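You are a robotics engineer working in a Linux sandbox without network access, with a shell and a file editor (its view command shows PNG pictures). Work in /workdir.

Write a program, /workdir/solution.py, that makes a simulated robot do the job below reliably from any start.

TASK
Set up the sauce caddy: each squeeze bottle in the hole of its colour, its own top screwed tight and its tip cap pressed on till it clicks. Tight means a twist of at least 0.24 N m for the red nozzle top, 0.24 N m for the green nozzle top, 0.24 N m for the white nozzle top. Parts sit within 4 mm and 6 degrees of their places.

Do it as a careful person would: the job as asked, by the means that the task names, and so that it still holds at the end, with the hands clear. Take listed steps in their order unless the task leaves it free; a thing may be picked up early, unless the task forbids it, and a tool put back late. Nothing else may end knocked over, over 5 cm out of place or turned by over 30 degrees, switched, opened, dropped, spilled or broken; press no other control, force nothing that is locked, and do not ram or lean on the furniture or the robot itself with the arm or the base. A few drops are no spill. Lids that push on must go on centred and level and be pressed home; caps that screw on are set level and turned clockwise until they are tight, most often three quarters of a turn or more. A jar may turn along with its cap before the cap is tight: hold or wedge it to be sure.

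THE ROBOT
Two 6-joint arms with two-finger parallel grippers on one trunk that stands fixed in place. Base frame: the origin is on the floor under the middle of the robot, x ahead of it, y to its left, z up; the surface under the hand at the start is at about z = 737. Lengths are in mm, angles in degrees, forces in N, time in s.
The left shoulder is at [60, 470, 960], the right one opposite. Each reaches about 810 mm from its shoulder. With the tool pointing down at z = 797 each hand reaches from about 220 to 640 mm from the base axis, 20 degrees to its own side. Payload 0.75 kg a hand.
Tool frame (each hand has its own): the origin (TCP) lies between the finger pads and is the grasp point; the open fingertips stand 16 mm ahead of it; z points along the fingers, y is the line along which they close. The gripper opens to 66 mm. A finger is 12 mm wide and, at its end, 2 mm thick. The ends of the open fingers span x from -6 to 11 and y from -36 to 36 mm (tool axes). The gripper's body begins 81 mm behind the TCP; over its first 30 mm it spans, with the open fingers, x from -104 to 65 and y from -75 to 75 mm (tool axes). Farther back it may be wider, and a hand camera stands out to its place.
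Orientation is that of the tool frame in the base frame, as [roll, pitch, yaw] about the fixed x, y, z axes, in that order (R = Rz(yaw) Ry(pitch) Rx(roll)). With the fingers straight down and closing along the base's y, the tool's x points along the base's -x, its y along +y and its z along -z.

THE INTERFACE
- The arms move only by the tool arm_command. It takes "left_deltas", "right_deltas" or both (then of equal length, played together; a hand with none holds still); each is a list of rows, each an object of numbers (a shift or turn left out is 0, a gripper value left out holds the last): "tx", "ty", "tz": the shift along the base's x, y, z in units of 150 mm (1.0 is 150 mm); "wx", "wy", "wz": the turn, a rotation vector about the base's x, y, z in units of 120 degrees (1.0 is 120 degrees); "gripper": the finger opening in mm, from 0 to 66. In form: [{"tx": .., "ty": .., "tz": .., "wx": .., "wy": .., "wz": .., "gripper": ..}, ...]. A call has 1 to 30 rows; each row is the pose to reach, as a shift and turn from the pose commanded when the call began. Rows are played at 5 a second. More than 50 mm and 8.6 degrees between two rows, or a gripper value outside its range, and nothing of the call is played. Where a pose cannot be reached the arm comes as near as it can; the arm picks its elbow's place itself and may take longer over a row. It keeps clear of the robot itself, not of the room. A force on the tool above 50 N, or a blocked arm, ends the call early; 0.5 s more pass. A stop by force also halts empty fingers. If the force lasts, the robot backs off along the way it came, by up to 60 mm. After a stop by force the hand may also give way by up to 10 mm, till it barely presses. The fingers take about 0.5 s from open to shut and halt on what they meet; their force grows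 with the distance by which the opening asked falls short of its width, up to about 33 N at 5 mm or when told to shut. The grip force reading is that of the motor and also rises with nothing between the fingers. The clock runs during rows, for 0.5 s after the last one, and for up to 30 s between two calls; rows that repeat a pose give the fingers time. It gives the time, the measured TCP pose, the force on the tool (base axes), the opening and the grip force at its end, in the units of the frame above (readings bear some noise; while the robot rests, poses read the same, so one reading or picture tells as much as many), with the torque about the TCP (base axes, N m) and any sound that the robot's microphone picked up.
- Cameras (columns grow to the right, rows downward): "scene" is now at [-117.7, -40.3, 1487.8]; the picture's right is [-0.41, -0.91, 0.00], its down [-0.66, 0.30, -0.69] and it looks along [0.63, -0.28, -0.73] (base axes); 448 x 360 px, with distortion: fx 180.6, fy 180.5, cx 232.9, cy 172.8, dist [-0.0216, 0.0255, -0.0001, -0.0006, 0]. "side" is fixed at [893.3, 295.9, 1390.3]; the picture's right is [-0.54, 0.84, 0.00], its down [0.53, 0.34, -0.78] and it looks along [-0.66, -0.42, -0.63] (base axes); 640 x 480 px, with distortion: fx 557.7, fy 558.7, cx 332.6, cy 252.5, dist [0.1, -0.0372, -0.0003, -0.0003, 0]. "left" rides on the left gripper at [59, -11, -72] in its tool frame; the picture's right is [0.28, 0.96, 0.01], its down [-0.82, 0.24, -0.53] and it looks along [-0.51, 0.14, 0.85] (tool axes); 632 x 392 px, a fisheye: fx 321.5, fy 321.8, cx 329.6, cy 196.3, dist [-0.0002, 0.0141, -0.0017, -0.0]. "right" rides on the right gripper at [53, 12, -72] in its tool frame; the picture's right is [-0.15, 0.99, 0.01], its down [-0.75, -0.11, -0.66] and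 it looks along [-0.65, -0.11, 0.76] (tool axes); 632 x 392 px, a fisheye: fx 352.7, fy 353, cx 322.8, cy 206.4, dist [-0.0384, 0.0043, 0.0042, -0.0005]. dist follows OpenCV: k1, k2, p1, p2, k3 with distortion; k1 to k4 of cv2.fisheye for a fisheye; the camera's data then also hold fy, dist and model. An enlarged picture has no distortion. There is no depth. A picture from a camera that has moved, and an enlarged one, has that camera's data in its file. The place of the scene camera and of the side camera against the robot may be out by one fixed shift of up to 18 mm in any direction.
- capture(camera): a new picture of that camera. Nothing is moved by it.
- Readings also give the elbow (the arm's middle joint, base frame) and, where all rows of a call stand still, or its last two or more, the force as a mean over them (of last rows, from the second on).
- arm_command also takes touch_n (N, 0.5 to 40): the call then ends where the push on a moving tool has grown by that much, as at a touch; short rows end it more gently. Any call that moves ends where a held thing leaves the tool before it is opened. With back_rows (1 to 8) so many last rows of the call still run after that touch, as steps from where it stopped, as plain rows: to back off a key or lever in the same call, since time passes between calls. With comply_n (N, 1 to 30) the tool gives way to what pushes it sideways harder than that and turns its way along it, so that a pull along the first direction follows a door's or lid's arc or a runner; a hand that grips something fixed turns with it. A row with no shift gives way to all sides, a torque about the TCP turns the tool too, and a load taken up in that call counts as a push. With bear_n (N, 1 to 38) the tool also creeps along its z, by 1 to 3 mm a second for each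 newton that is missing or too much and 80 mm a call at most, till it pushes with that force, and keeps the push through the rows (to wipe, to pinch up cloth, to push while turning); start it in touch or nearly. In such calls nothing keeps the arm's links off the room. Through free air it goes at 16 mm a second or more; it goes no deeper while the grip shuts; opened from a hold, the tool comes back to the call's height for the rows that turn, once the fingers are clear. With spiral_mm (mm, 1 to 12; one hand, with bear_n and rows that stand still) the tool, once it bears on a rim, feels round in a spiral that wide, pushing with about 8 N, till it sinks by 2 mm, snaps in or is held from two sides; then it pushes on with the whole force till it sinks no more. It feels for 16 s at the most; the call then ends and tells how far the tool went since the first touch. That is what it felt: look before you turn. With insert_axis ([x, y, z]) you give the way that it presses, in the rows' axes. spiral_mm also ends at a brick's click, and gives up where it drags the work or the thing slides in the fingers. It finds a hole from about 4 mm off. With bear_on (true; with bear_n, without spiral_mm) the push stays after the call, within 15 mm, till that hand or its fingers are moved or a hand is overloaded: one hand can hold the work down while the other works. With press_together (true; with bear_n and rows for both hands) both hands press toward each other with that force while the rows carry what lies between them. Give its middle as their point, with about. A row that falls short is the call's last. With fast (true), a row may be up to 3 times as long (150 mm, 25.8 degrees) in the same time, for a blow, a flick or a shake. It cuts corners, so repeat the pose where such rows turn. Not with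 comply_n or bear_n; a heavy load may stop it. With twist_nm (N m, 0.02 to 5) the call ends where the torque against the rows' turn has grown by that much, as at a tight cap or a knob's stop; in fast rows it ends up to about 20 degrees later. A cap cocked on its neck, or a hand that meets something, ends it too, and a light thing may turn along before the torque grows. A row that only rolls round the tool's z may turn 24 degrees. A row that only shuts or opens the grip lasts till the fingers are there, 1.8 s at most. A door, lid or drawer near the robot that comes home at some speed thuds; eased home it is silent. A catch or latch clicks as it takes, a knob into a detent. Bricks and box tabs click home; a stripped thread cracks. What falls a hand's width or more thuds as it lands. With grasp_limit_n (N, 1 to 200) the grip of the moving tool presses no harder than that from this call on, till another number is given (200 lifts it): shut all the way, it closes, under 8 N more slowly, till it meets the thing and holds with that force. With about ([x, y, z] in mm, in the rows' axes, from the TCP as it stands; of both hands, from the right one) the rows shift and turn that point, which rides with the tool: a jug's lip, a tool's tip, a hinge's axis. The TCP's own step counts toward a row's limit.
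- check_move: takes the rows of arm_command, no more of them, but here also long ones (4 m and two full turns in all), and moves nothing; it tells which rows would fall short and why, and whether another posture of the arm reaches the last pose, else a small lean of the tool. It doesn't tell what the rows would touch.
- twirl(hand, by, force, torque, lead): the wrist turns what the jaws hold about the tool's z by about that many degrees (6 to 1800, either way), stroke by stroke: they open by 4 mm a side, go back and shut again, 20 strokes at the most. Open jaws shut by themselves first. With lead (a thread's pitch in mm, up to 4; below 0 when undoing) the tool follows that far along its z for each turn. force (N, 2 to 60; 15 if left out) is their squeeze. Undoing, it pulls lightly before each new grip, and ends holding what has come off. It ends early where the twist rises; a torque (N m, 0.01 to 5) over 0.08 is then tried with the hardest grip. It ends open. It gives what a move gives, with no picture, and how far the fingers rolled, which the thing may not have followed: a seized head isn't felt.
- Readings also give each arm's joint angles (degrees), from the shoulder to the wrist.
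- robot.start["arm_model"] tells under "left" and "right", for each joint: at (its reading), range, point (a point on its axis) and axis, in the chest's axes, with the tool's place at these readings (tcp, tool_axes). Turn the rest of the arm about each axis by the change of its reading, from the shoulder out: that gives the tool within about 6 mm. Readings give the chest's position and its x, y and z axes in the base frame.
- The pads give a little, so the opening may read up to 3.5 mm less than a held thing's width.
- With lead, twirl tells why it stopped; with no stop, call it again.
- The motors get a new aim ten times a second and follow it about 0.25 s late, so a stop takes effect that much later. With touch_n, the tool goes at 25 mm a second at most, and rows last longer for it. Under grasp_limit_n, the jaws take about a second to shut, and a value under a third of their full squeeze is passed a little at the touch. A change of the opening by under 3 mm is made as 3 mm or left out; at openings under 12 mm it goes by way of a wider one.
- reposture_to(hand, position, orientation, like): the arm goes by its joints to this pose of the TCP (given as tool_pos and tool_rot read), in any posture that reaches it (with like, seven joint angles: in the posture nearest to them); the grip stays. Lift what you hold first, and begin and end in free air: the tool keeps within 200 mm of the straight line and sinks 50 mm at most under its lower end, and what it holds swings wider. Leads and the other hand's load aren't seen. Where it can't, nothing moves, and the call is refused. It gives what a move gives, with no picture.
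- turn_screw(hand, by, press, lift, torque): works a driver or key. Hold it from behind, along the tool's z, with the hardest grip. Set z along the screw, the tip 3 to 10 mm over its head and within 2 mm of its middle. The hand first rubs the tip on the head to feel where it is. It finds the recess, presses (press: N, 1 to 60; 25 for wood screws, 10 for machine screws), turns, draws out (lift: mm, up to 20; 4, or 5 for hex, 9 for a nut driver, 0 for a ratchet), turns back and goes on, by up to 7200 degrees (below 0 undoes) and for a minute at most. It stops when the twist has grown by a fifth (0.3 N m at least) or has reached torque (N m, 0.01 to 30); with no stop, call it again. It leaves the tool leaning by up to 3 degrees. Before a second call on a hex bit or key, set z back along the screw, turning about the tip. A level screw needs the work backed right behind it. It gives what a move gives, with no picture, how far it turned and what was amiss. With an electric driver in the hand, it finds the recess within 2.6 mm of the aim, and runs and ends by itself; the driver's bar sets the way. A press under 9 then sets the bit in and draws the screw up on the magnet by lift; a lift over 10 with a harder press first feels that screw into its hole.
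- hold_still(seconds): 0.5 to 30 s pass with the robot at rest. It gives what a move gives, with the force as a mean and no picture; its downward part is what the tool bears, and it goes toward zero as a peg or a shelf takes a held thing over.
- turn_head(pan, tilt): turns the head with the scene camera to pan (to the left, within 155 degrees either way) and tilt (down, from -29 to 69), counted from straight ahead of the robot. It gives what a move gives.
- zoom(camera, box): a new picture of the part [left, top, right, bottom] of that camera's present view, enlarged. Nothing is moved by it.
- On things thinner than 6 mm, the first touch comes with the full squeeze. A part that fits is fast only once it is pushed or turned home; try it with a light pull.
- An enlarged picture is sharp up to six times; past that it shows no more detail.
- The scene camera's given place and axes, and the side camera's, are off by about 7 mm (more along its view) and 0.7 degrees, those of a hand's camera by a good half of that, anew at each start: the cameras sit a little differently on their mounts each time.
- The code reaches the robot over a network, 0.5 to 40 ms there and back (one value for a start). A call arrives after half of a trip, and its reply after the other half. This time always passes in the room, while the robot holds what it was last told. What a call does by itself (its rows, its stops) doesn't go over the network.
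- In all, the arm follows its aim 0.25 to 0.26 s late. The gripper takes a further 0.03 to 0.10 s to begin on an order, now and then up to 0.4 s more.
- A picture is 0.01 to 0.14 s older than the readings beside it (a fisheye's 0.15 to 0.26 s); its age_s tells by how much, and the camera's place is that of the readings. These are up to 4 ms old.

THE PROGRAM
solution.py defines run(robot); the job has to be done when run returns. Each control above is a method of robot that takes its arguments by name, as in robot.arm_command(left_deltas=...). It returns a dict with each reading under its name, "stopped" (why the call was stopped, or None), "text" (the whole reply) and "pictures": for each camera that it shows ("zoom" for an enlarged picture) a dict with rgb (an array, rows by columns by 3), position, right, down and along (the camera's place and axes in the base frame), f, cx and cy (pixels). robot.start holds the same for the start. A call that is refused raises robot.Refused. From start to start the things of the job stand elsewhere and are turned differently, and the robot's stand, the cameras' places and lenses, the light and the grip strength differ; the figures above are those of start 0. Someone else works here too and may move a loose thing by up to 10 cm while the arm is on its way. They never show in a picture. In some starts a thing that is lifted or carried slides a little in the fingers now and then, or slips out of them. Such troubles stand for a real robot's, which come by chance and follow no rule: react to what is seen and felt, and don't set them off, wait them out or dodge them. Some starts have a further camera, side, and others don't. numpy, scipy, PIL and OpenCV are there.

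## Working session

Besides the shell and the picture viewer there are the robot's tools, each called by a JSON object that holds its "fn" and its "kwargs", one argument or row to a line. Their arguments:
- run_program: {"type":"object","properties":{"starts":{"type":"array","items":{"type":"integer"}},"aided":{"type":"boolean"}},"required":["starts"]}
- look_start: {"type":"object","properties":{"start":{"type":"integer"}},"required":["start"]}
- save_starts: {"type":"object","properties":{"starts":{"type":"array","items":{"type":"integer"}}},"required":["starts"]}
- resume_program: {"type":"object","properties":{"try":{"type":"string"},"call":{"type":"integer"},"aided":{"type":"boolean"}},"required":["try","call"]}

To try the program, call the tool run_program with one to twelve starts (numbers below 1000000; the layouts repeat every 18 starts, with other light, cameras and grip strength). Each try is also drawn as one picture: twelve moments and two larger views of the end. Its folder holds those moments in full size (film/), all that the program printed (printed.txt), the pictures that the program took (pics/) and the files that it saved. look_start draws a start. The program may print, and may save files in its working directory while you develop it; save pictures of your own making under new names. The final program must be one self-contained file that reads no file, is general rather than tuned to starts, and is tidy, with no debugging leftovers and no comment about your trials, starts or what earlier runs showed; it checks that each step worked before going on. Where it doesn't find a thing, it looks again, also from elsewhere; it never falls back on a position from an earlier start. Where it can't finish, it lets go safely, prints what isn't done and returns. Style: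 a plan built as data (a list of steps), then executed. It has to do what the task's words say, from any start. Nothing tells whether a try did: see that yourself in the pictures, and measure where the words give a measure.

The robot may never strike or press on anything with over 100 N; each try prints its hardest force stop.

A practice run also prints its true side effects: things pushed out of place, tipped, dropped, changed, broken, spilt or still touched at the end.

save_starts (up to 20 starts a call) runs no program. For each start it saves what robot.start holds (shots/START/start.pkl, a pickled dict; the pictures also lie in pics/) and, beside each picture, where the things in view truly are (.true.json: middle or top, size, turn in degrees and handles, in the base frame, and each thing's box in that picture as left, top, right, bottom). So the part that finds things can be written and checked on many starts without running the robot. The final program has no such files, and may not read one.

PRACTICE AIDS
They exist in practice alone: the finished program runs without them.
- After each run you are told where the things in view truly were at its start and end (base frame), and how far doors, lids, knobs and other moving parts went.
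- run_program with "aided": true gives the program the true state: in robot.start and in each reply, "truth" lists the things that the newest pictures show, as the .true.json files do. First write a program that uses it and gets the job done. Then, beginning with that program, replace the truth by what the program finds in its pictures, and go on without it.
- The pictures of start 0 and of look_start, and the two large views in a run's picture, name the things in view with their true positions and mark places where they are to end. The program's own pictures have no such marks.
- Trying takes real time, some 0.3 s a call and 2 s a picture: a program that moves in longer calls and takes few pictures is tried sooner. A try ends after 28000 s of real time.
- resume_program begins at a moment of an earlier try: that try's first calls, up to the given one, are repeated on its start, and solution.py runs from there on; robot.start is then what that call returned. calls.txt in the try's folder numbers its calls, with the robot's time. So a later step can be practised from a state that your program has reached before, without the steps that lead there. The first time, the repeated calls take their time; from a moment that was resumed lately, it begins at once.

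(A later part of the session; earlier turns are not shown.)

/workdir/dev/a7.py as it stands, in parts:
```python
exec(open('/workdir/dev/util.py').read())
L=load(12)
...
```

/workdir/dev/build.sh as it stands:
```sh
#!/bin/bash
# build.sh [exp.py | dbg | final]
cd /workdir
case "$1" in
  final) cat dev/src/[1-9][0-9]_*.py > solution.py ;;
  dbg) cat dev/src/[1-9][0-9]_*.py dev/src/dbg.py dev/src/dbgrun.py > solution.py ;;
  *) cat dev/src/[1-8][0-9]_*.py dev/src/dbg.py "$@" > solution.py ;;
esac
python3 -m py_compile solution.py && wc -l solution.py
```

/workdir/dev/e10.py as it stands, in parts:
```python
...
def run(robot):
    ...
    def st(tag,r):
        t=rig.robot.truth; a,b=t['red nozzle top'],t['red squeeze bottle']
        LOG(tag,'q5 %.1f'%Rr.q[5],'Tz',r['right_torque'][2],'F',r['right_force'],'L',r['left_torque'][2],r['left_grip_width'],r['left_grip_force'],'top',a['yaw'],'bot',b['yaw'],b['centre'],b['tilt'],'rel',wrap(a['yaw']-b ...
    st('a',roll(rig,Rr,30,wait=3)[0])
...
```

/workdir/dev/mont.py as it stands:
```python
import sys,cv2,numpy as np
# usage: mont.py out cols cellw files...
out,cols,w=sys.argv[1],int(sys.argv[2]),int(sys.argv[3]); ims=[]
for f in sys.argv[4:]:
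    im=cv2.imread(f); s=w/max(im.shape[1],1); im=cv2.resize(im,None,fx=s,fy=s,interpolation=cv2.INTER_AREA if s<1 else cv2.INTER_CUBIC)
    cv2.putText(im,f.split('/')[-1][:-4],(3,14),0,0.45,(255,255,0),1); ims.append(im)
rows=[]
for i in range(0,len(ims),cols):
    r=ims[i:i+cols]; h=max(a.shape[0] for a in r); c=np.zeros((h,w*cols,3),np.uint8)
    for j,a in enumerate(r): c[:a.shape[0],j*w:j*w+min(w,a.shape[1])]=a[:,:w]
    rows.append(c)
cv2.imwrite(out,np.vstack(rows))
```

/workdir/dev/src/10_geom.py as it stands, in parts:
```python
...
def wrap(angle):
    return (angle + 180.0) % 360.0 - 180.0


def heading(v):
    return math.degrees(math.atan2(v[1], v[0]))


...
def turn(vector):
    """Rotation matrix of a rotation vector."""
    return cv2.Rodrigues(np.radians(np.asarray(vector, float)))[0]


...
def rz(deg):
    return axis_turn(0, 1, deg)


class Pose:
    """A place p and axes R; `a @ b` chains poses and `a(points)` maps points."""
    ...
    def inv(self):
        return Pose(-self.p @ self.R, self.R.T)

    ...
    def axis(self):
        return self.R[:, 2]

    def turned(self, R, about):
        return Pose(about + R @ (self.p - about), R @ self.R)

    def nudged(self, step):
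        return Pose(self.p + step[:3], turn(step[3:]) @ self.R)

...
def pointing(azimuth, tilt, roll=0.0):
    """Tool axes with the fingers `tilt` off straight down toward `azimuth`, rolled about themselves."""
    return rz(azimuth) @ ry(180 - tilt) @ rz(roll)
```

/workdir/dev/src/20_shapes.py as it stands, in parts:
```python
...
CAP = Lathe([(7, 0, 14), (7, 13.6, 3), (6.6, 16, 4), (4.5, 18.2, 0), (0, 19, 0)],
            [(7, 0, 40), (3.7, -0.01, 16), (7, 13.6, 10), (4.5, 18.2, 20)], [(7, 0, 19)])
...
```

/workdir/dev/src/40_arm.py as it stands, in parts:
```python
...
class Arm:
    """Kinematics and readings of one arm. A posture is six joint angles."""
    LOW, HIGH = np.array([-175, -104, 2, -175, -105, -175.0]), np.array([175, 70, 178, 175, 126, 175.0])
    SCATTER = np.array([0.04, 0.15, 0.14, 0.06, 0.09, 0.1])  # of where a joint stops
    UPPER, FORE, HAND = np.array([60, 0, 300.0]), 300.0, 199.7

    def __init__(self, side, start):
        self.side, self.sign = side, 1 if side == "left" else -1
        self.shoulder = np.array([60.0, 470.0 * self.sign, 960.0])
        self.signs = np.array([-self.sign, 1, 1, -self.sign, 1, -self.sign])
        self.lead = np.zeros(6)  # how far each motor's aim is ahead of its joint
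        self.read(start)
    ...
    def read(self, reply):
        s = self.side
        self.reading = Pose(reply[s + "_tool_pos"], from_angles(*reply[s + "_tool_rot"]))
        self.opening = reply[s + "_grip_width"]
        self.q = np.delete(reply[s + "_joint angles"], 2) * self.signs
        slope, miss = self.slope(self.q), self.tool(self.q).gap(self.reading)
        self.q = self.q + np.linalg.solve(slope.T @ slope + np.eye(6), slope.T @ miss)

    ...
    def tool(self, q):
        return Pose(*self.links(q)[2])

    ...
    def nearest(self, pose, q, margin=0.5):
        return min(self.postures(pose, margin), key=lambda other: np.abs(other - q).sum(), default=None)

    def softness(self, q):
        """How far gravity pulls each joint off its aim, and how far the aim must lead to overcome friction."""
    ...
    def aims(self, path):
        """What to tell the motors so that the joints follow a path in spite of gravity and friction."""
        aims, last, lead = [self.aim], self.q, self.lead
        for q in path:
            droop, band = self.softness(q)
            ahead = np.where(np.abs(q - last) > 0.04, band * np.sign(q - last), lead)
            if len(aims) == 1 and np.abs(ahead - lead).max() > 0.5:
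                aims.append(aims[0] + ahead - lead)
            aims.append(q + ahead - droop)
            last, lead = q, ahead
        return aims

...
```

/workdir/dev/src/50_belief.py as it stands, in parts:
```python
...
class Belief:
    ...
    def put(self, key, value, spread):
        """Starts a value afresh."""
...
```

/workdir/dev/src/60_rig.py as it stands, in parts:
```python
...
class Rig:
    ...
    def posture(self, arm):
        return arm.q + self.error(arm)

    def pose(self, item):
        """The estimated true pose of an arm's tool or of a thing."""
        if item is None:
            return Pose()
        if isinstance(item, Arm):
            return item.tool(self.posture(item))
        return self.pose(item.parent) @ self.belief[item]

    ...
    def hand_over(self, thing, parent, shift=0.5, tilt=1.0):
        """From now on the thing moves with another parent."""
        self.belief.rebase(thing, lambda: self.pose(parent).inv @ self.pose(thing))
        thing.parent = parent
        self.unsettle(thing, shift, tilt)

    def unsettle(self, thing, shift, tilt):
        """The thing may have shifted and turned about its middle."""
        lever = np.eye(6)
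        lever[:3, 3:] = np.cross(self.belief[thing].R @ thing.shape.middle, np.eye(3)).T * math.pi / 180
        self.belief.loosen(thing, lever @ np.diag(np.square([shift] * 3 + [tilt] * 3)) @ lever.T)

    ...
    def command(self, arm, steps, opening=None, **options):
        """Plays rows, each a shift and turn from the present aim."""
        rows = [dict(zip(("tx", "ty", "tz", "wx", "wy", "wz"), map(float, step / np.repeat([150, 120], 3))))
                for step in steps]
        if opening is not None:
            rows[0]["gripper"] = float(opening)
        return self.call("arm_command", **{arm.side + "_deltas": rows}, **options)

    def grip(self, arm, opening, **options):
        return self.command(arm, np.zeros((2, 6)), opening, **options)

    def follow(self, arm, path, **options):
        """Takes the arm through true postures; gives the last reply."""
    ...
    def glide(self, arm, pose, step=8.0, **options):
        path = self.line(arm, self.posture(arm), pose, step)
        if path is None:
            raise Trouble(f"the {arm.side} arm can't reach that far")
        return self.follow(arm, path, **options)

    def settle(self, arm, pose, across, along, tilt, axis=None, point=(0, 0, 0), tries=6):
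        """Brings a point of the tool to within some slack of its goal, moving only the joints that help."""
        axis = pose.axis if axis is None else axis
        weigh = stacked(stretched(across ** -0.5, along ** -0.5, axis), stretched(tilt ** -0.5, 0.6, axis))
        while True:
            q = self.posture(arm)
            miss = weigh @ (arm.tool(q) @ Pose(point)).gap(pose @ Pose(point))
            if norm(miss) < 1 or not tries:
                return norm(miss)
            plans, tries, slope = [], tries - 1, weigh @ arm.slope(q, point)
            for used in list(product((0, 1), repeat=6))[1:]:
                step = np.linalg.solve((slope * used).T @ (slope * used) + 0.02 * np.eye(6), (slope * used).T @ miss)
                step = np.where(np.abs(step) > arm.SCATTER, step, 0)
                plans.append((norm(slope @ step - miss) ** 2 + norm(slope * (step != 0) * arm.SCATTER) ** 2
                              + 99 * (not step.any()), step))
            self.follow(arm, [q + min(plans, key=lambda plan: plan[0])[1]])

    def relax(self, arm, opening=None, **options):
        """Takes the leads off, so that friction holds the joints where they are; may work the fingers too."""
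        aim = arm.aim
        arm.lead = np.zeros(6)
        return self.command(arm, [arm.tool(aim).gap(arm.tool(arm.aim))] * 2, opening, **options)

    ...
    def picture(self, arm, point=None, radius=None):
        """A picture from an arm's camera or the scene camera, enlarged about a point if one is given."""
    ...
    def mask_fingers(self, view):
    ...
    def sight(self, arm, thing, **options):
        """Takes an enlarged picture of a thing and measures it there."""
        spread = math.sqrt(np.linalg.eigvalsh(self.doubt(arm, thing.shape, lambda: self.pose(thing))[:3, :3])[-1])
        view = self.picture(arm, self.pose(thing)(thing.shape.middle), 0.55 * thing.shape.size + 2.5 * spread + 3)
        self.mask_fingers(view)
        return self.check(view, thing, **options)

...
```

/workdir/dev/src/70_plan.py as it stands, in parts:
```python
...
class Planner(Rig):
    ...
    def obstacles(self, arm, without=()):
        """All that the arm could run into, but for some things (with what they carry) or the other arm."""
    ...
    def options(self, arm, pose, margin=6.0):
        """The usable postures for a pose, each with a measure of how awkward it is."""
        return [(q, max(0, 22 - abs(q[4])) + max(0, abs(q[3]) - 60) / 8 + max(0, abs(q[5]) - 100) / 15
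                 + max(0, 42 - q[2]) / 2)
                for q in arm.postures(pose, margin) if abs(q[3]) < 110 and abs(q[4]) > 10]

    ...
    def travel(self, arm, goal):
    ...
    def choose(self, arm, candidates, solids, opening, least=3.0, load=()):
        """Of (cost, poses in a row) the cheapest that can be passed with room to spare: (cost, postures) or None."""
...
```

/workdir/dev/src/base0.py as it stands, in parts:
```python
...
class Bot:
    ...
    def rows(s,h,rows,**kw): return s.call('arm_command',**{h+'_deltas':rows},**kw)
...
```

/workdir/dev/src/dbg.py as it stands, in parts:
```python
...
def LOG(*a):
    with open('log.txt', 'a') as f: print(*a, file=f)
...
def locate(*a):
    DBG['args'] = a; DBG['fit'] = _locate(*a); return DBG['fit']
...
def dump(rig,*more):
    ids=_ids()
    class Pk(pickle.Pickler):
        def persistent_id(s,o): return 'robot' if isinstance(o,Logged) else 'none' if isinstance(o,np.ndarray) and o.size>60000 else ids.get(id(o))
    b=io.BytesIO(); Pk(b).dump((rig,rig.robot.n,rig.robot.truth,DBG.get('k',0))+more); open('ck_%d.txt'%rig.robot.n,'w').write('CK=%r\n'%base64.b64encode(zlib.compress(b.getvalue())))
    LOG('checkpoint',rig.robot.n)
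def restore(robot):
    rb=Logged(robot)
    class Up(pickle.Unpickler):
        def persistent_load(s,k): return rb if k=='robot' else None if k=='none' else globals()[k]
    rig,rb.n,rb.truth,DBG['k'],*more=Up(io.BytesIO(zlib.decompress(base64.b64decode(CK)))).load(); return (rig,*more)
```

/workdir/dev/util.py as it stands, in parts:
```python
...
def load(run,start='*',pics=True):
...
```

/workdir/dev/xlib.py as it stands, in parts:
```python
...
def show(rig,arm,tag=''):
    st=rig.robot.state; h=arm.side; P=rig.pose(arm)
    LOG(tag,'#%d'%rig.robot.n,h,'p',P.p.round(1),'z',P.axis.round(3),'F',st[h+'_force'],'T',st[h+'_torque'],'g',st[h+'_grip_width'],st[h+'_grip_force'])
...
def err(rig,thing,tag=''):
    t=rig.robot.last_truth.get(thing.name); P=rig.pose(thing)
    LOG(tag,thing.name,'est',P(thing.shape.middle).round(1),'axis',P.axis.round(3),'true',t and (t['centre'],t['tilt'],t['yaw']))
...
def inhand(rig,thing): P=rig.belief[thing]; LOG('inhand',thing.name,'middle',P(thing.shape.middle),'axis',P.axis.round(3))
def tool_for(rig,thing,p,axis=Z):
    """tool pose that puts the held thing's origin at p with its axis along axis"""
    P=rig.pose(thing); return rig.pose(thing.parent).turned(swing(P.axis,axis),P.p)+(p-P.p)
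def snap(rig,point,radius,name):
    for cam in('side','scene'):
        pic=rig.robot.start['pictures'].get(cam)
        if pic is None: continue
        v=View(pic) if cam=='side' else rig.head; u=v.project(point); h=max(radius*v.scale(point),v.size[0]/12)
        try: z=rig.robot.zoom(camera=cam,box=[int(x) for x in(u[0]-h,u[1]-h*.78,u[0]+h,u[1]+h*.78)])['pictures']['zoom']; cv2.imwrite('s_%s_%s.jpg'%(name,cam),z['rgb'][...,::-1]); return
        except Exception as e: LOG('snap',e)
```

```bash
cd /workdir; cut -c1-190 runs/015*/log.txt
```

```text
a q5 -29.9 Tz -0.02 F [-6.8, -9.0, -2.5] L 0.0 50.4 17.5 top 121.0 bot -128.0 [334.0, -70.0, 818.0] 1 rel -111.0 ['left_mean force', 'right_mean force']
s q5 -26.8 Tz -0.01 F [-5.5, -9.0, -1.4] L -0.05 50.4 17.3 top 118.0 bot -128.0 [334.0, -70.0, 818.0] 1 rel -114.0 ['left_mean force', 'right_mean force']
s q5 -23.9 Tz 0.0 F [-5.9, -9.1, -0.8] L -0.11 50.4 17.2 top 115.0 bot -128.0 [334.0, -70.0, 818.0] 1 rel -117.0 ['left_mean force', 'right_mean force']
s q5 -20.9 Tz 0.07 F [-6.0, -8.2, -1.3] L -0.15 50.4 17.8 top 112.0 bot -128.0 [334.0, -70.0, 818.0] 1 rel -120.0 ['left_mean force', 'right_mean force']
s q5 -18.1 Tz 0.09 F [-2.9, -4.5, 1.5] L -0.18 50.4 17.4 top 110.0 bot -128.0 [334.0, -70.0, 818.0] 1 rel -122.0 ['left_mean force', 'right_mean force']
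s q5 -14.9 Tz 0.06 F [-7.6, -8.1, -0.5] L -0.12 50.4 17.2 top 107.0 bot -128.0 [334.0, -70.0, 819.0] 1 rel -125.0 ['left_mean force', 'right_mean force']
s q5 -12.1 Tz 0.14 F [-1.6, -5.0, 0.7] L -0.09 50.4 17.7 top 104.0 bot -128.0 [334.0, -70.0, 819.0] 1 rel -128.0 ['left_mean force', 'right_mean force']
s q5 -9.2 Tz 0.18 F [-0.9, -3.6, 0.1] L -0.16 50.4 17.5 top 101.0 bot -128.0 [334.0, -70.0, 819.0] 1 rel -131.0 ['left_mean force', 'right_mean force']
s q5 -6.2 Tz 0.21 F [-0.5, -2.5, 0.5] L -0.17 50.1 18.0 top 98.0 bot -128.0 [334.0, -70.0, 819.0] 1 rel -134.0 ['left_mean force', 'right_mean force']
s q5 -3.3 Tz 0.21 F [1.1, 2.7, 1.1] L -0.19 50.1 17.4 top 95.0 bot -128.0 [334.0, -70.0, 819.0] 1 rel -137.0 ['left_mean force', 'right_mean force']
s q5 -0.3 Tz 0.26 F [1.8, 0.3, 0.9] L -0.16 50.1 16.7 top 92.0 bot -128.0 [334.0, -70.0, 819.0] 1 rel -140.0 ['left_mean force', 'right_mean force']
s q5 2.4 Tz 0.3 F [-0.9, -2.1, 0.1] L -0.21 50.1 17.1 top 89.0 bot -128.0 [334.0, -70.0, 819.0] 1 rel -143.0 ['left_mean force', 'right_mean force']
s q5 4.9 Tz 0.4 F [-1.4, -2.1, -0.2] L -0.36 50.1 19.3 top 87.0 bot -131.0 [333.0, -69.0, 819.0] 1 rel -142.0 ['left_mean force', 'right_mean force']
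s q5 9.2 Tz 0.16 F [-5.7, -5.3, -0.5] L -0.15 49.5 17.5 top 83.0 bot -135.0 [332.0, -68.0, 819.0] 0 rel -142.0 ['left_mean force', 'right_mean force']
s q5 11.3 Tz 0.28 F [-4.5, -5.6, -0.7] L -0.21 49.2 20.1 top 81.0 bot -137.0 [332.0, -67.0, 819.0] 0 rel -142.0 ['left_mean force', 'right_mean force']
hold q5 11.3 Tz 0.33 F [-4.9, -4.5, -0.4] L -0.25 49.2 19.4 top 81.0 bot -137.0 [332.0, -67.0, 819.0] 0 rel -142.0 ['left_mean force', 'right_mean force']
hard q5 11.4 Tz 0.26 F [-4.8, -4.4, -0.5] L -0.29 48.9 31.9 top 81.0 bot -137.0 [331.0, -67.0, 819.0] 0 rel -142.0 ['left_mean force', 'right_mean force']
h q5 13.9 Tz 0.45 F [-4.0, -2.9, 0.6] L -0.38 48.9 31.8 top 78.0 bot -140.0 [331.0, -66.0, 819.0] 0 rel -142.0 ['left_mean force', 'right_mean force']
h q5 16.9 Tz 0.44 F [-6.9, -6.6, -2.0] L -0.42 48.3 30.6 top 75.0 bot -142.0 [329.0, -66.0, 819.0] 0 rel -143.0 ['left_mean force', 'right_mean force']
h q5 19.3 Tz 0.58 F [-1.1, 3.3, -0.3] L -0.63 48.3 30.2 top 74.0 bot -144.0 [329.0, -65.0, 819.0] 0 rel -142.0 ['left_mean force', 'right_mean force']
h q5 22.8 Tz 0.48 F [0.1, 4.8, 0.3] L -0.49 48.3 30.0 top 74.0 bot -144.0 [330.0, -65.0, 819.0] 0 rel -142.0 ['left_mean force', 'right_mean force']
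h q5 25.1 Tz 0.66 F [-0.9, 2.2, 0.6] L -0.57 48.3 29.5 top 74.0 bot -144.0 [330.0, -65.0, 819.0] 0 rel -142.0 ['left_mean force', 'right_mean force']
h q5 27.8 Tz 0.76 F [-3.9, -1.6, -0.3] L -0.74 48.0 29.9 top 73.0 bot -145.0 [329.0, -65.0, 819.0] 0 rel -142.0 ['left_mean force', 'right_mean force']
h q5 29.9 Tz 0.96 F [-5.6, -3.3, -0.3] L -0.85 48.0 29.9 top 73.0 bot -145.0 [329.0, -65.0, 819.0] 0 rel -142.0 ['left_mean force', 'right_mean force']
h q5 32.8 Tz 1.06 F [-5.6, -3.9, -0.2] L -1.0 48.0 29.8 top 73.0 bot -145.0 [330.0, -64.0, 819.0] 0 rel -142.0 ['left_mean force', 'right_mean force']
back q5 32.8 Tz 0.57 F [-6.7, -4.7, 0.4] L -0.63 48.0 29.7 top 73.0 bot -145.0 [330.0, -64.0, 819.0] 0 rel -142.0 ['left_mean force', 'right_mean force']
back q5 32.5 Tz 0.14 F [-6.3, -4.5, -0.3] L -0.3 48.0 29.4 top 73.0 bot -145.0 [330.0, -64.0, 819.0] 0 rel -142.0 ['left_mean force', 'right_mean force']
back q5 32.0 Tz -0.19 F [0.5, 4.0, -0.8] L 0.13 48.0 29.7 top 73.0 bot -145.0 [330.0, -64.0, 819.0] 0 rel -142.0 ['left_mean force', 'right_mean force']
back q5 30.1 Tz -0.23 F [-2.6, 2.5, -0.5] L 0.13 48.0 29.5 top 75.0 bot -145.0 [330.0, -64.0, 819.0] 0 rel -140.0 ['left_mean force', 'right_mean force']
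back q5 28.1 Tz -0.24 F [-2.1, 1.6, 0.9] L 0.15 48.0 29.9 top 77.0 bot -145.0 [330.0, -64.0, 819.0] 1 rel -138.0 ['left_mean force', 'right_mean force']
back q5 26.2 Tz -0.2 F [-2.1, 1.3, -0.2] L 0.15 48.0 30.0 top 79.0 bot -145.0 [330.0, -64.0, 819.0] 1 rel -136.0 ['left_mean force', 'right_mean force']
back q5 24.2 Tz -0.22 F [-1.3, 1.5, 0.0] L 0.17 48.0 29.7 top 81.0 bot -145.0 [330.0, -64.0, 819.0] 1 rel -134.0 ['left_mean force', 'right_mean force']
back q5 21.7 Tz -0.2 F [-3.9, 1.1, -0.3] L 0.13 48.0 30.0 top 83.0 bot -145.0 [330.0, -64.0, 819.0] 1 rel -132.0 ['left_mean force', 'right_mean force']
back q5 19.8 Tz -0.17 F [-2.4, 1.7, -0.6] L 0.13 48.0 29.4 top 85.0 bot -145.0 [330.0, -64.0, 819.0] 1 rel -130.0 ['left_mean force', 'right_mean force']
back q5 17.9 Tz -0.15 F [-0.5, 3.3, 0.5] L 0.11 48.0 29.5 top 87.0 bot -145.0 [330.0, -64.0, 819.0] 1 rel -128.0 ['left_mean force', 'right_mean force']
```

```bash
cd /workdir && cat > dev/a8.py <<'EOF'
exec(open('/workdir/dev/util.py').read())
import sys
L=load(14); h='right'
arm=Arm(h,L[0][2]); cmd=arm.tool(arm.aim); qc=arm.aim
for i,(n,kw,r) in enumerate(L[1:131],1):
    if n in('zoom','capture'): continue
    q0=arm.q.copy(); arm.read(r); rows=kw.get(h+'_deltas')
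    if rows:
        d=np.array([rows[-1].get(k,0) for k in('tx','ty','tz','wx','wy','wz')])*np.repeat([150,120],3)
        cmd=cmd.nudged(d); q=arm.nearest(cmd,arm.q,0); dr,band=arm.softness(arm.q)
        if i in range(32,38) or i in range(85,91) or i in range(98,104) or i in range(111,117): print(i,len(rows),'daim',(q-qc)[:5].round(2),'dq',(arm.q-q0)[:5].round(2),'lead',(q+dr-arm.q)[:5].round(2))
        qc=q
print(band,arm.q)
EOF
python3 dev/a8.py
```

```text
32 2 daim [-0.31  0.53 -0.    0.3  -0.99] dq [-0.25  0.58 -0.    0.28 -0.92] lead [-0.27  0.95  0.63  0.28 -0.43]
33 2 daim [-0.    0.   -0.   -0.36  0.34] dq [-0.12  0.14 -0.    0.01  0.01] lead [-0.15  0.81  0.63 -0.09 -0.11]
34 2 daim [ 0.   -0.   -0.    0.39  0.  ] dq [0. 0. 0. 0. 0.] lead [-0.15  0.81  0.63  0.29 -0.11]
35 2 daim [ 0.    0.   -0.    0.19  0.  ] dq [0. 0. 0. 0. 0.] lead [-0.15  0.81  0.63  0.48 -0.11]
36 2 daim [ 0.    0.   -0.    0.19  0.  ] dq [-0.07  0.02 -0.01  0.58  0.01] lead [-0.08  0.79  0.63  0.09 -0.12]
37 3 daim [-0.   -2.6   0.01 -0.18  0.22] dq [-0.02 -0.05  0.17 -0.29 -0.02] lead [-0.06 -1.77  0.46  0.19  0.12]
85 3 daim [ 0.5  -2.14 -0.05 -1.35  0.01] dq [ 0.22 -0.92 -0.03 -1.14  0.29] lead [ 0.11 -1.65  0.09  0.08  0.06]
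86 2 daim [ 0.   -0.    0.    0.42 -0.35] dq [ 0.01 -0.15  0.01  0.14 -0.21] lead [ 0.1  -1.5   0.08  0.37 -0.08]
87 3 daim [ 0.    2.43  0.05 -0.   -0.19] dq [ 0.04  0.17 -0.04  0.16 -0.11] lead [ 0.06  0.77  0.17  0.21 -0.16]
88 2 daim [-0.    0.   -0.   -0.23  0.  ] dq [ 0.    0.01  0.04 -0.   -0.07] lead [ 0.06  0.75  0.13 -0.03 -0.09]
89 2 daim [-0.    0.   -0.   -0.19  0.  ] dq [-0.01  0.07 -0.05 -0.17 -0.27] lead [ 0.07  0.69  0.17 -0.05  0.18]
90 2 daim [-0.    0.    0.   -0.    0.39] dq [ 0.05 -0.01  0.02 -0.3  -0.02] lead [0.02 0.7  0.16 0.25 0.58]
98 3 daim [-0.47  1.46  0.01 -0.   -0.  ] dq [-0.38  0.65 -0.03 -0.11  0.02] lead [-0.19  0.75 -0.1   0.11  0.3 ]
99 3 daim [-0.   -2.75 -0.07  0.21  0.03] dq [-0.08 -0.51 -0.1   0.08  0.14] lead [-0.11 -1.49 -0.07  0.23  0.19]
100 3 daim [ 0.    2.59  0.05  0.32 -0.02] dq [ 0.03  0.06  0.06  0.05 -0.09] lead [-0.14  1.04 -0.08  0.49  0.26]
101 2 daim [0.   0.   0.   0.18 0.38] dq [-0.04  0.02 -0.03  0.5   0.01] lead [-0.1   1.02 -0.05  0.18  0.63]
102 2 daim [ 0.    0.   -0.   -0.21  0.13] dq [ 0.01  0.13 -0.03 -0.01  0.3 ] lead [-0.11  0.89 -0.02 -0.03  0.45]
103 2 daim [ 0.   -0.    0.   -0.22 -0.58] dq [-0.03 -0.01  0.02 -0.22 -0.26] lead [-0.07  0.9  -0.04 -0.03  0.14]
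111 2 daim [ 0.28 -0.    0.    0.   -0.  ] dq [ 0.09 -0.03  0.03  0.01 -0.01] lead [-0.02 -0.08 -0.25  0.28  0.35]
112 2 daim [ 0.   -0.    0.    0.25 -0.  ] dq [-0.02  0.02 -0.26  0.19  0.28] lead [ 0.   -0.09  0.01  0.33  0.06]
113 3 daim [ 0.    1.36  0.02 -0.   -0.01] dq [ 0.09  0.3   0.02  0.02 -0.16] lead [-0.09  0.97  0.01  0.31  0.21]
114 3 daim [-0.   -2.58 -0.05 -0.43  0.6 ] dq [-0.12  0.01 -0.01 -0.31  0.29] lead [ 0.03 -1.62 -0.04  0.19  0.52]
115 2 daim [ 0.   -0.22 -0.    0.56 -0.  ] dq [ 0.03 -0.06 -0.12  0.52  0.4 ] lead [ 0.   -1.77  0.08  0.23  0.12]
116 2 daim [-0.   -0.   -0.   -0.28 -0.37] dq [ 0.02 -0.06 -0.06 -0.13 -0.15] lead [-0.01 -1.71  0.13  0.08 -0.09]
[0.13 1.22 0.38 0.1  0.2  0.14] [ 52.98  30.05  78.69   5.32  73.15 -59.69]
```

```bash
cd /workdir
python3 - <<'EOF'
p='/workdir/dev/src/60_rig.py'; s=open(p).read()
s=s.replace('''                step = np.where(np.abs(step) > arm.SCATTER, step, 0)
''','''                step = np.where(np.abs(step) > arm.SCATTER / 2, step, 0)
''')
s=s.replace('''            self.follow(arm, [q + min(plans, key=lambda plan: plan[0])[1]])
''','''            step = min(plans, key=lambda plan: plan[0])[1]
            run_up = np.sign(step) * np.where(np.abs(step) < 3 * arm.SCATTER, 3 * arm.SCATTER, 0)
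            self.follow(arm, [q - run_up] * 2 * bool(run_up.any()) + [q + step] * 2)
''')
open(p,'w').write(s)
p='/workdir/dev/src/40_arm.py'; s=open(p).read()
s=s.replace("SCATTER = np.array([0.04, 0.15, 0.14, 0.06, 0.09, 0.1])","SCATTER = np.array([0.05, 0.15, 0.14, 0.11, 0.13, 0.1])")
s=s.replace("np.abs(q - last) > 0.04","np.abs(q - last) > 0.02")
open(p,'w').write(s)
EOF
cat >> dev/xlib.py <<'EOF'
def roll(rig,arm,deg,step=15,wait=1,**kw):
    z=arm.tool(arm.aim).axis; n=int(math.ceil(abs(deg)/step)); before=arm.q[5]
    r=rig.command(arm,[np.r_[0,0,0,z*deg*min((i+1)/n,1)] for i in range(n+wait)],**kw)
    if r['stopped']: arm.lead=arm.softness(arm.q)[0]
    return r,arm.q[5]-before
EOF
cat > dev/e11.py <<'EOF'
def run(robot):
    rig,T=restore(robot); L,Rr=rig.arms; bot,top,cap=[T['red',k] for k in('bottle','top','cap')]
    rig.grip(L,0,grasp_limit_n=200); roll(rig,Rr,45)
    for k in range(9):
        r=roll(rig,Rr,3,wait=2)[0]; LOG(r['right_torque'][2],r['left_torque'][2])
        if r['right_torque'][2]-r['left_torque'][2]>.85: break
    rig.grip(Rr,60); rig.relax(Rr); rig.glide(Rr,rig.pose(Rr)+[0,0,50],step=15)
    rig.glide(L,rig.pose(L)+[0,0,-8]); rig.unsettle(bot,3,2); rig.unsettle(top,2,1); rig.sight(Rr,top); rig.sight(Rr,bot); err(rig,top); err(rig,bot); LOG('rel',rig.belief[top].p)
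    rig.grip(Rr,30); c=rig.pose(cap)(CAP.middle); az=heading(c-Rr.shoulder)
    rig.travel(Rr,rig.options(Rr,Pose(c+[0,0,50],pointing(az,0)))[0][0])
    rig.belief.put(cap,rig.pose(cap),[3,3,2,3,3,3]); rig.unsettle(cap,.5,20)
    P=rig.pose(cap); v=rig.picture(Rr,c,25); rig.mask_fingers(v)
    f=locate(v,CAP,'red',P,np.diag([9,9,4,25,25,100]),(),[rz(a) for a in range(0,360,15)]); LOG('cap',f.score,f.pose.axis)
    rig.belief.put(cap,f.pose,[3,3,2,2,2,2]); rig.unsettle(cap,.5,3); rig.sight(Rr,cap); err(rig,cap)
    a=heading(rig.pose(cap).axis); R=pointing(a+180,0)   # camera on the dome side
    G=lambda:Pose(rig.pose(cap)([0,0,10.5])-R@[3.2,0,10],R)
    rig.travel(Rr,rig.options(Rr,G()+[0,0,35])[0][0]); rig.sight(Rr,cap); err(rig,cap); R=pointing(heading(rig.pose(cap).axis)+180,0)
    rig.glide(Rr,G()+[0,0,3]); rig.settle(Rr,G(),1,1,2); rig.relax(Rr); rig.grip(Rr,0,grasp_limit_n=25); show(rig,Rr,'closed'); rig.hand_over(cap,Rr,1.5,4)
    rig.glide(Rr,rig.pose(Rr)+[0,0,60],step=15); rig.sight(Rr,cap); inhand(rig,cap)
    tip=lambda h:rig.pose(top)([0,0,47+h])
    def goal(h,azim):
        P=tool_for(rig,cap,tip(h),rig.pose(top).axis); return P.turned(turn(rig.pose(top).axis*wrap(azim-heading(P.axis))),tip(h))
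    az=heading(tip(0)-Rr.shoulder); rig.travel(Rr,rig.options(Rr,goal(30,az))[0][0]); LOG(Rr.q); rig.sight(Rr,top); rig.sight(Rr,cap); inhand(rig,cap); err(rig,top); err(rig,cap)
    rel=lambda:(rig.pose(top).inv@rig.pose(cap))
    rig.glide(Rr,goal(5,az)); rig.sight(Rr,top); rig.sight(Rr,cap); snap(rig,tip(0),40,'hover'); LOG('rel',rel().p,rel().axis.round(3))
    rig.settle(Rr,goal(2,az),.5,1.5,2,Z,rig.belief[cap].p,8); LOG('rel',rel().p,rel().axis.round(3)); err(rig,top); err(rig,cap); snap(rig,tip(0),40,'near'); dump(rig,T)
    q=rig.posture(Rr)
    for k in range(8):
        P0=rig.pose(Rr); rig.follow(Rr,[rig.posture(Rr)+[0,.45,0,0,0,0]]); LOG('rel',rel().p,rel().axis.round(3)); show(rig,Rr); snap(rig,tip(0),40,'down%d'%k); err(rig,top); err(rig,cap)
    rig.unsettle(cap,1,2); rig.sight(Rr,cap); rig.sight(Rr,top); LOG('rel',rel().p,rel().axis.round(3)); dump(rig,T)
EOF
dev/build.sh dev/xlib.py runs/014_start0/ck_131.txt dev/e11.py
```

```text
1157 solution.py
```

{"fn": "resume_program", "kwargs": {
  "try": "014_start0",
  "call": 131,
  "aided": true
}}

```text
start 0: the program crashed; ended at 233 s after 28 calls; force stops 0; side effects: sauce red is still touched; sauce red tip is still touched; picture: runs/016_start0/film.png
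truly, at the start (base frame, mm): wooden sauce caddy middle [468.0, -115.0, 780.0], turned -99.0 degrees; red squeeze bottle middle [530.0, 109.0, 813.0], turned -104.0 degrees; green squeeze bottle middle [370.0, 162.0, 813.0], turned -96.0 degrees; white squeeze bottle middle [612.0, 82.0, 813.0], turned 138.0 degrees; red nozzle top middle [350.0, -72.0, 770.0], turned -143.0 degrees; red tip cap middle [408.0, -294.0, 754.0], turned 54.0 degrees; green nozzle top middle [391.0, -493.0, 770.0], turned -129.0 degrees; green tip cap middle [321.0, -468.0, 754.0], turned 103.0 degrees; white nozzle top middle [266.0, -218.0, 770.0], turned 95.0 degrees; white tip cap middle [297.0, -342.0, 754.0], turned 141.0 degrees; yellow drying board middle [415.0, -99.0, 742.0], turned -104.0 degrees; sauce caddy leaflet middle [680.0, -240.0, 869.0], turned -104.0 degrees
truly, at the end (base frame, mm): wooden sauce caddy middle [468.0, -115.0, 780.0], turned -99.0 degrees; red squeeze bottle middle [334.0, -71.0, 813.0], turned -129.0 degrees; green squeeze bottle middle [370.0, 162.0, 813.0], turned -96.0 degrees; white squeeze bottle middle [612.0, 82.0, 813.0], turned 138.0 degrees; red nozzle top middle [334.0, -71.0, 889.0], turned 89.0 degrees; red tip cap middle [411.0, -293.0, 813.0], turned -35.0 degrees; green nozzle top middle [391.0, -493.0, 770.0], turned -129.0 degrees; green tip cap middle [322.0, -468.0, 753.0], turned 16.0 degrees; white nozzle top middle [266.0, -218.0, 770.0], turned 95.0 degrees; white tip cap middle [298.0, -341.0, 753.0], turned 52.0 degrees; yellow drying board middle [415.0, -99.0, 742.0], turned -104.0 degrees; sauce caddy leaflet middle [680.0, -240.0, 869.0], turned -104.0 degrees
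Traceback (most recent call last):
  File "solution.py", line 1150, in run
    az=heading(tip(0)-Rr.shoulder); rig.travel(Rr,rig.options(Rr,goal(30,az))[0][0]); LOG(Rr.q); rig.sight(Rr,top); rig.sight(Rr,cap); inhand(rig,cap); err(rig,top); err(rig,cap)
                                                  ~~~~~~~~~~~~~~~~~~~~~~~~~~~^^^
IndexError: list index out of range
```

```bash
cd /workdir; cut -c1-190 runs/016*/log.txt
```

```text
0.09 -0.09
0.14 -0.2
0.16 -0.24
0.21 -0.22
0.21 -0.19
0.26 -0.29
0.58 -0.58
    v029 #145 right red nozzle top ok 0.80 n202 s0.7 moved [ 0.3 -1.4 -0.5  1.3  0.8  0. ] d142 0.3s
    v030 #146 right red squeeze bottle ok 0.79 n88 s0.6 moved [ 0.5 -0.1  1.  -0.2 -0.1  0. ] d217 0.1s
 red nozzle top est [337.1 -72.1 890.8] axis [ 0.01 -0.    1.  ] true ([335.0, -71.0, 889.0], 0, 89.0)
 red squeeze bottle est [337.2 -71.6 811.6] axis [ 0. -0.  1.] true ([335.0, -71.0, 813.0], 0, -129.0)
rel [ -0.42  -0.24 121.73]
cap 0.6591040313132551 [-0.55 -0.84  0.  ]
    v031 #150 right red tip cap ok 0.67 n90 s0.6 moved [ 0.  -0.   0.1 -0.2  3.6 -0.8] d147 0.2s
 red tip cap est [ 412.9 -293.4  752.3] axis [-0.56 -0.83  0.04] true ([409.0, -295.0, 753.0], 90, -33.0)
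    v032 #152 right red tip cap ok 0.68 n90 s2.7 moved [ 0.8  0.2 -0.   0.1 -0.9  1.3] d136 0.1s
 red tip cap est [ 413.2 -293.2  752.2] axis [-0.55 -0.84  0.03] true ([409.0, -295.0, 753.0], 90, -33.0)
    settle right (1, 1, 2) [-0.7 -0.  -2.5] -> [ 0.3  0.1  0.7  0.1  0.1 -0.4] in 2 miss 0.8
closed #157 right p [ 414.2 -291.7  761.5] z [ 0. -0. -1.] F [1.0, -0.8, -0.6] T [-0.11, 0.18, 0.08] g 13.2 20.9
    v033 #159 right red tip cap ok 0.59 n50 s1.2 moved [-0.1  0.3 -0.4 -1.   3.4 -4.1] d107 0.1s
inhand red tip cap middle [1.67 0.39 9.64] axis [ 0.99  0.08 -0.08]
```

```bash
cd /workdir && python3 - <<'EOF'
p='dev/e11.py'; s=open(p).read()
s=s.replace("az=heading(tip(0)-Rr.shoulder); rig.travel(Rr,rig.options(Rr,goal(30,az))[0][0]);","az=heading(tip(0)-Rr.shoulder); dump(rig,T); b=rig.choose(Rr,[(abs(d)/10,[goal(30,az+d),goal(0,az+d)]) for d in range(-90,91,10)],rig.obstacles(Rr,[bot]),14,10); az=heading(Rr.tool(b[1][0]).axis); rig.travel(Rr,b[1][0]);")
open(p,'w').write(s)
EOF
dev/build.sh dev/xlib.py runs/014_start0/ck_131.txt dev/e11.py
```

```text
1157 solution.py
```

{"fn": "resume_program", "kwargs": {
  "try": "014_start0",
  "call": 131,
  "aided": true
}}

```text
start 0: the program ran to its end; ended at 260 s after 50 calls; force stops 0; side effects: sauce red is still touched; sauce red tip is still touched; picture: runs/017_start0/film.png
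truly, at the start (base frame, mm): wooden sauce caddy middle [468.0, -115.0, 780.0], turned -99.0 degrees; red squeeze bottle middle [530.0, 109.0, 813.0], turned -104.0 degrees; green squeeze bottle middle [370.0, 162.0, 813.0], turned -96.0 degrees; white squeeze bottle middle [612.0, 82.0, 813.0], turned 138.0 degrees; red nozzle top middle [350.0, -72.0, 770.0], turned -143.0 degrees; red tip cap middle [408.0, -294.0, 754.0], turned 54.0 degrees; green nozzle top middle [391.0, -493.0, 770.0], turned -129.0 degrees; green tip cap middle [321.0, -468.0, 754.0], turned 103.0 degrees; white nozzle top middle [266.0, -218.0, 770.0], turned 95.0 degrees; white tip cap middle [297.0, -342.0, 754.0], turned 141.0 degrees; yellow drying board middle [415.0, -99.0, 742.0], turned -104.0 degrees; sauce caddy leaflet middle [680.0, -240.0, 869.0], turned -104.0 degrees
truly, at the end (base frame, mm): wooden sauce caddy middle [468.0, -115.0, 780.0], turned -99.0 degrees; red squeeze bottle middle [333.0, -72.0, 813.0], turned -127.0 degrees; green squeeze bottle middle [370.0, 162.0, 813.0], turned -96.0 degrees; white squeeze bottle middle [612.0, 82.0, 813.0], turned 138.0 degrees; red nozzle top middle [333.0, -73.0, 890.0], turned 91.0 degrees; red tip cap middle [334.0, -72.0, 913.0], turned -149.0 degrees; green nozzle top middle [391.0, -493.0, 770.0], turned -129.0 degrees; green tip cap middle [322.0, -468.0, 753.0], turned 16.0 degrees; white nozzle top middle [266.0, -218.0, 770.0], turned 95.0 degrees; white tip cap middle [298.0, -341.0, 753.0], turned 52.0 degrees; yellow drying board middle [415.0, -99.0, 742.0], turned -104.0 degrees; sauce caddy leaflet middle [680.0, -240.0, 869.0], turned -104.0 degrees
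```

```bash
cd /workdir; cut -c1-190 runs/017*/log.txt | tail -n +22; cd runs/017*; python3 ../../dev/mont.py /workdir/dev/m.png 4 390 v031.jpg v033.jpg v034.jpg v035.jpg v036.jpg v037.jpg v038.jpg v039.jpg s_near_side.jpg s_down1_side.jpg s_down4_side.jpg s_down7_side.jpg
```

```text
checkpoint 158
[ 60.25  15.12 136.41  25.12 -56.71 159.5 ]
    v034 #161 right red nozzle top ok 0.76 n136 s3.1 moved [-1.5  1.2 -0.8  1.2  1.2 -3.8] d155 0.2s
    v035 #162 right red tip cap FAIL 0.48 n51 s8.2 moved [-0.3 -0.1  0.3 -1.9 -2.8  3.7] d107 0.1s
inhand red tip cap middle [ 1.36  0.2  10.17] axis [ 0.99  0.1  -0.06]
 red nozzle top est [335.9 -72.9 890.2] axis [ 0.02 -0.01  1.  ] true ([334.0, -73.0, 890.0], 1, 91.0)
 red tip cap est [336.7 -73.2 953.2] axis [0.01 0.01 1.  ] true ([333.0, -74.0, 954.0], 7, -148.0)
    v036 #164 right red nozzle top ok 0.79 n115 s1.9 moved [-0.1  0.5 -0.3  0.6  0.  -0. ] d135 0.1s
    v037 #165 right red tip cap FAIL 0.51 n51 s8.0 moved [-0.2 -0.   0.1 -2.9 -1.6 -3.8] d107 0.1s
rel [-0.13  0.07 52.67] [ 0.01 -0.    1.  ]
    settle right (0.5, 1.5, 2) [-0.2  0.1 -3.7] -> [ 0.1 -0.1 -0.   0.6 -0.7  0.2] in 6 miss 0.5
rel [ 0.1  -0.08 49.03] [-0.01 -0.01  1.  ]
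 red nozzle top est [336.  -72.8 890. ] axis [ 0.02 -0.01  1.  ] true ([334.0, -73.0, 890.0], 1, 91.0)
 red tip cap est [336.7 -72.9 925. ] axis [0.03 0.   1.  ] true ([333.0, -73.0, 926.0], 6, -148.0)
checkpoint 171
rel [ 0.31 -0.07 47.35] [-0.01 -0.02  1.  ]
 #172 right p [329.2 -80.  922.9] z [ 0.7   0.71 -0.09] F [-4.1, -6.1, 3.1] T [0.21, -0.24, -0.14] g 12.9 22.1
 red nozzle top est [336.  -72.8 890. ] axis [ 0.02 -0.01  1.  ] true ([334.0, -73.0, 890.0], 1, 91.0)
 red tip cap est [336.5 -72.8 923.4] axis [0.04 0.   1.  ] true ([333.0, -73.0, 924.0], 6, -148.0)
rel [ 0.08 -0.18 45.73] [-0.01 -0.02  1.  ]
 #173 right p [329.3 -80.1 921.2] z [ 0.7   0.7  -0.09] F [-2.5, -4.4, 5.4] T [0.1, -0.08, 0.05] g 12.9 21.9
 red nozzle top est [335.9 -72.9 889.9] axis [ 0.02 -0.01  1.  ] true ([334.0, -73.0, 890.0], 1, 91.0)
 red tip cap est [336.6 -72.9 921.6] axis [0.04 0.   1.  ] true ([333.0, -73.0, 922.0], 6, -148.0)
rel [-0.23 -0.51 45.33] [-0.01 -0.02  1.  ]
 #174 right p [329.3 -80.  920.8] z [ 0.7   0.7  -0.09] F [-3.8, -4.3, 6.6] T [0.26, -0.26, -0.12] g 12.9 21.7
 red nozzle top est [335.6 -73.  889.9] axis [ 0.01 -0.01  1.  ] true ([333.0, -73.0, 890.0], 1, 91.0)
 red tip cap est [336.6 -72.8 921.2] axis [0.04 0.   1.  ] true ([333.0, -73.0, 922.0], 6, -148.0)
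rel [-0.07 -0.95 39.34] [-0.02 -0.04  1.  ]
 #175 right p [328.7 -79.8 914.9] z [ 0.7   0.71 -0.1 ] F [-1.6, -1.1, 3.8] T [0.23, -0.2, -0.12] g 12.9 22.0
 red nozzle top est [335.  -73.3 889.9] axis [ 0.01 -0.01  1.  ] true ([333.0, -73.0, 890.0], 1, 90.0)
 red tip cap est [336.  -72.6 915.2] axis [0.04 0.01 1.  ] true ([333.0, -73.0, 916.0], 7, -148.0)
rel [ 0.04 -0.95 37.58] [-0.02 -0.04  1.  ]
 #176 right p [328.5 -79.8 913.2] z [ 0.7   0.71 -0.1 ] F [-2.0, -3.0, 5.6] T [0.23, -0.24, 0.01] g 12.9 22.3
 red nozzle top est [334.9 -73.4 889.9] axis [ 0.01 -0.01  1.  ] true ([333.0, -73.0, 890.0], 1, 90.0)
 red tip cap est [335.8 -72.5 913.5] axis [0.04 0.01 1.  ] true ([333.0, -73.0, 914.0], 7, -148.0)
rel [ 0.03 -0.95 36.44] [-0.02 -0.04  1.  ]
 #177 right p [328.8 -79.6 912. ] z [ 0.7   0.71 -0.1 ] F [-2.9, -4.0, 9.7] T [0.01, 0.16, 0.1] g 12.9 22.1
 red nozzle top est [335.2 -73.2 889.9] axis [ 0.01 -0.01  1.  ] true ([333.0, -73.0, 890.0], 1, 91.0)
 red tip cap est [336.1 -72.3 912.3] axis [0.04 0.01 1.  ] true ([333.0, -73.0, 913.0], 6, -148.0)
rel [ 0.06 -1.19 36.46] [-0.02 -0.03  1.  ]
 #178 right p [328.9 -79.2 911.9] z [ 0.7   0.71 -0.1 ] F [-3.4, -3.0, 10.1] T [0.33, -0.25, -0.08] g 12.9 21.7
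 red nozzle top est [335.3 -73.1 889.8] axis [ 0.01 -0.01  1.  ] true ([333.0, -73.0, 890.0], 1, 91.0)
 red tip cap est [336.2 -72.  912.3] axis [0.04 0.01 1.  ] true ([333.0, -73.0, 913.0], 6, -148.0)
rel [-0.04 -1.32 36.22] [-0.01 -0.03  1.  ]
 #179 right p [329.7 -78.9 911.7] z [ 0.7  0.7 -0.1] F [-4.1, -5.3, 14.9] T [-0.07, 0.12, 0.12] g 12.9 21.8
 red nozzle top est [335.9 -72.9 889.8] axis [ 0.02 -0.01  1.  ] true ([333.0, -73.0, 890.0], 1, 91.0)
 red tip cap est [337.  -71.7 912. ] axis [0.04 0.01 1.  ] true ([334.0, -72.0, 913.0], 6, -149.0)
    v038 #180 right red tip cap ok 0.56 n45 s3.4 moved [-1.4 -1.1  1.9 -1.1 -4.8  3.3] d105 0.1s
    v039 #181 right red nozzle top ok 0.88 n41 s3.5 moved [-0.2  0.5  0.5  0.9 -1.2 -0. ] d122 0.1s
rel [-0.32  0.28 37.66] [ 0.07 -0.02  1.  ]
checkpoint 181[ WARN:0@0.031] global loadsave.cpp:275 findDecoder imread_('s_near_side.jpg'): can't open/read file: check file path/integrity
Traceback (most recent call last):
  File "/workdir/runs/017_start0/../../dev/mont.py", line 5, in <module>
    im=cv2.imread(f); s=w/max(im.shape[1],1); im=cv2.resize(im,None,fx=s,fy=s,interpolation=cv2.INTER_AREA if s<1 else cv2.INTER_CUBIC)
                              ^^^^^^^^
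AttributeError: 'NoneType' object has no attribute 'shape'
```

View /workdir/dev/m.png

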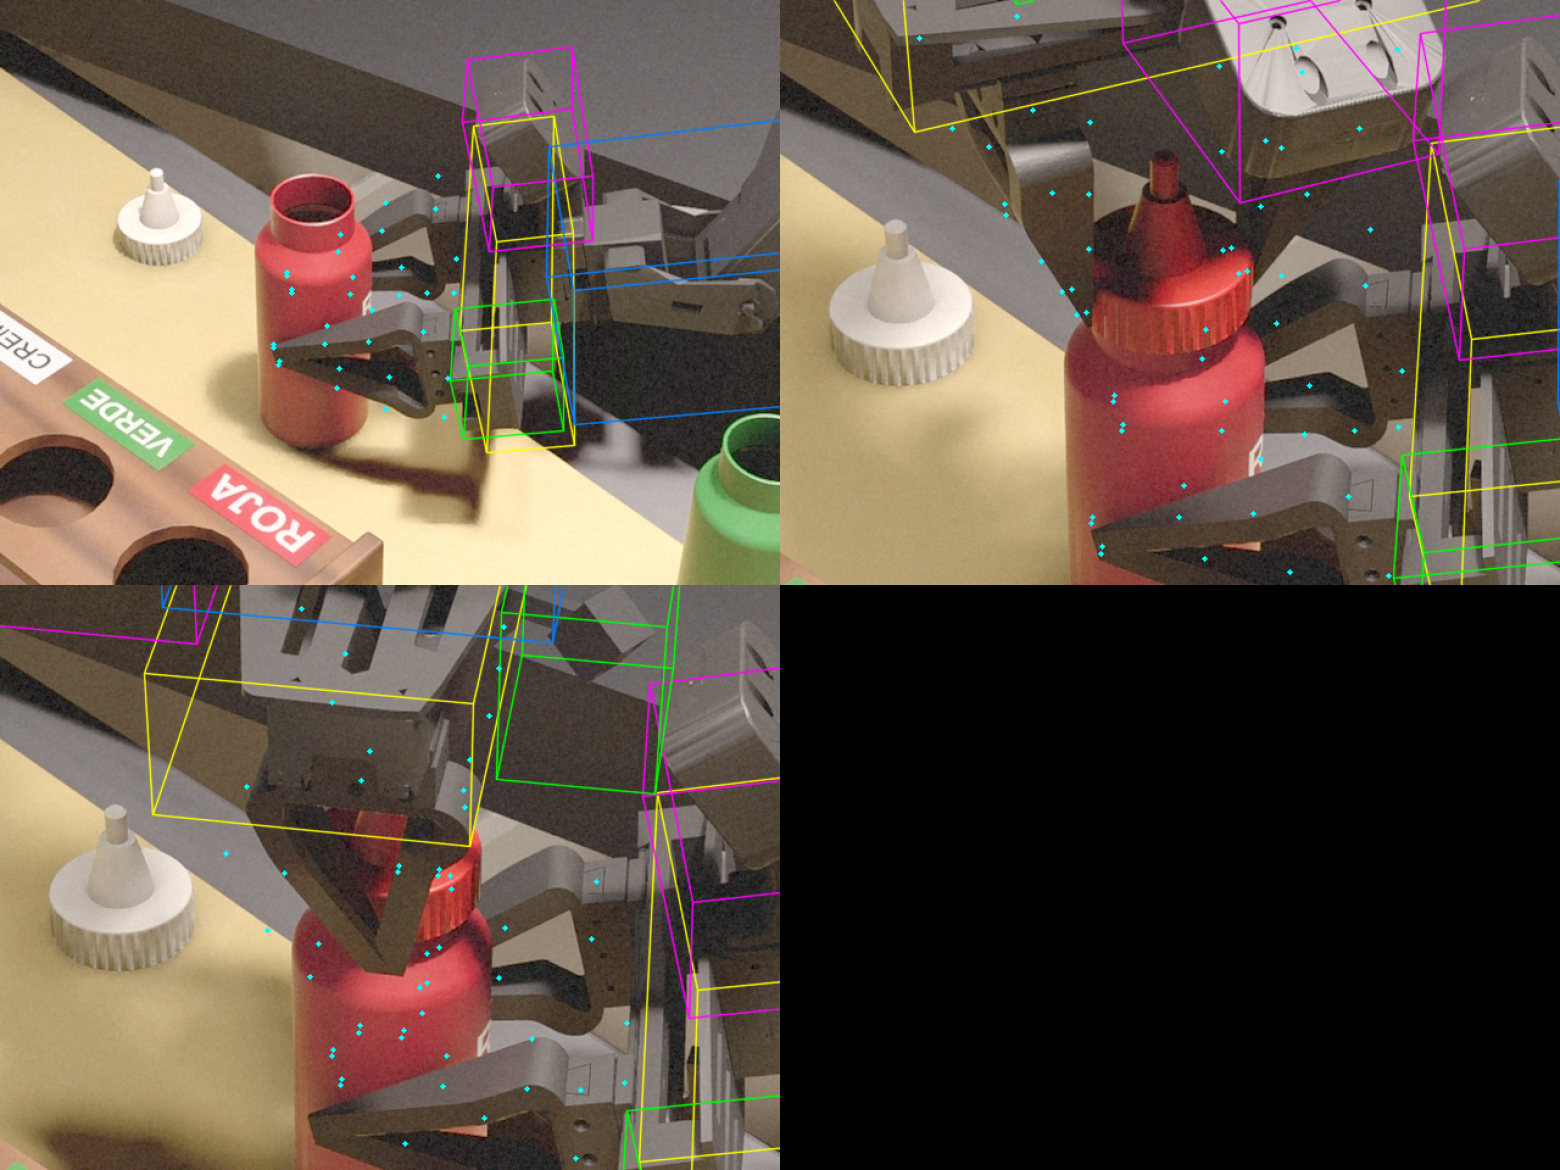

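```bash
cd /workdir/runs/017*; python3 ../../dev/mont.py /workdir/dev/m.png 4 390 v031.jpg v032.jpg v033.jpg v034.jpg v035.jpg v036.jpg v038.jpg v039.jpg; cat calls.txt | tail -3
```

```text
179 259.5 s arm_command
180 259.6 s zoom
181 259.7 s zoom
```

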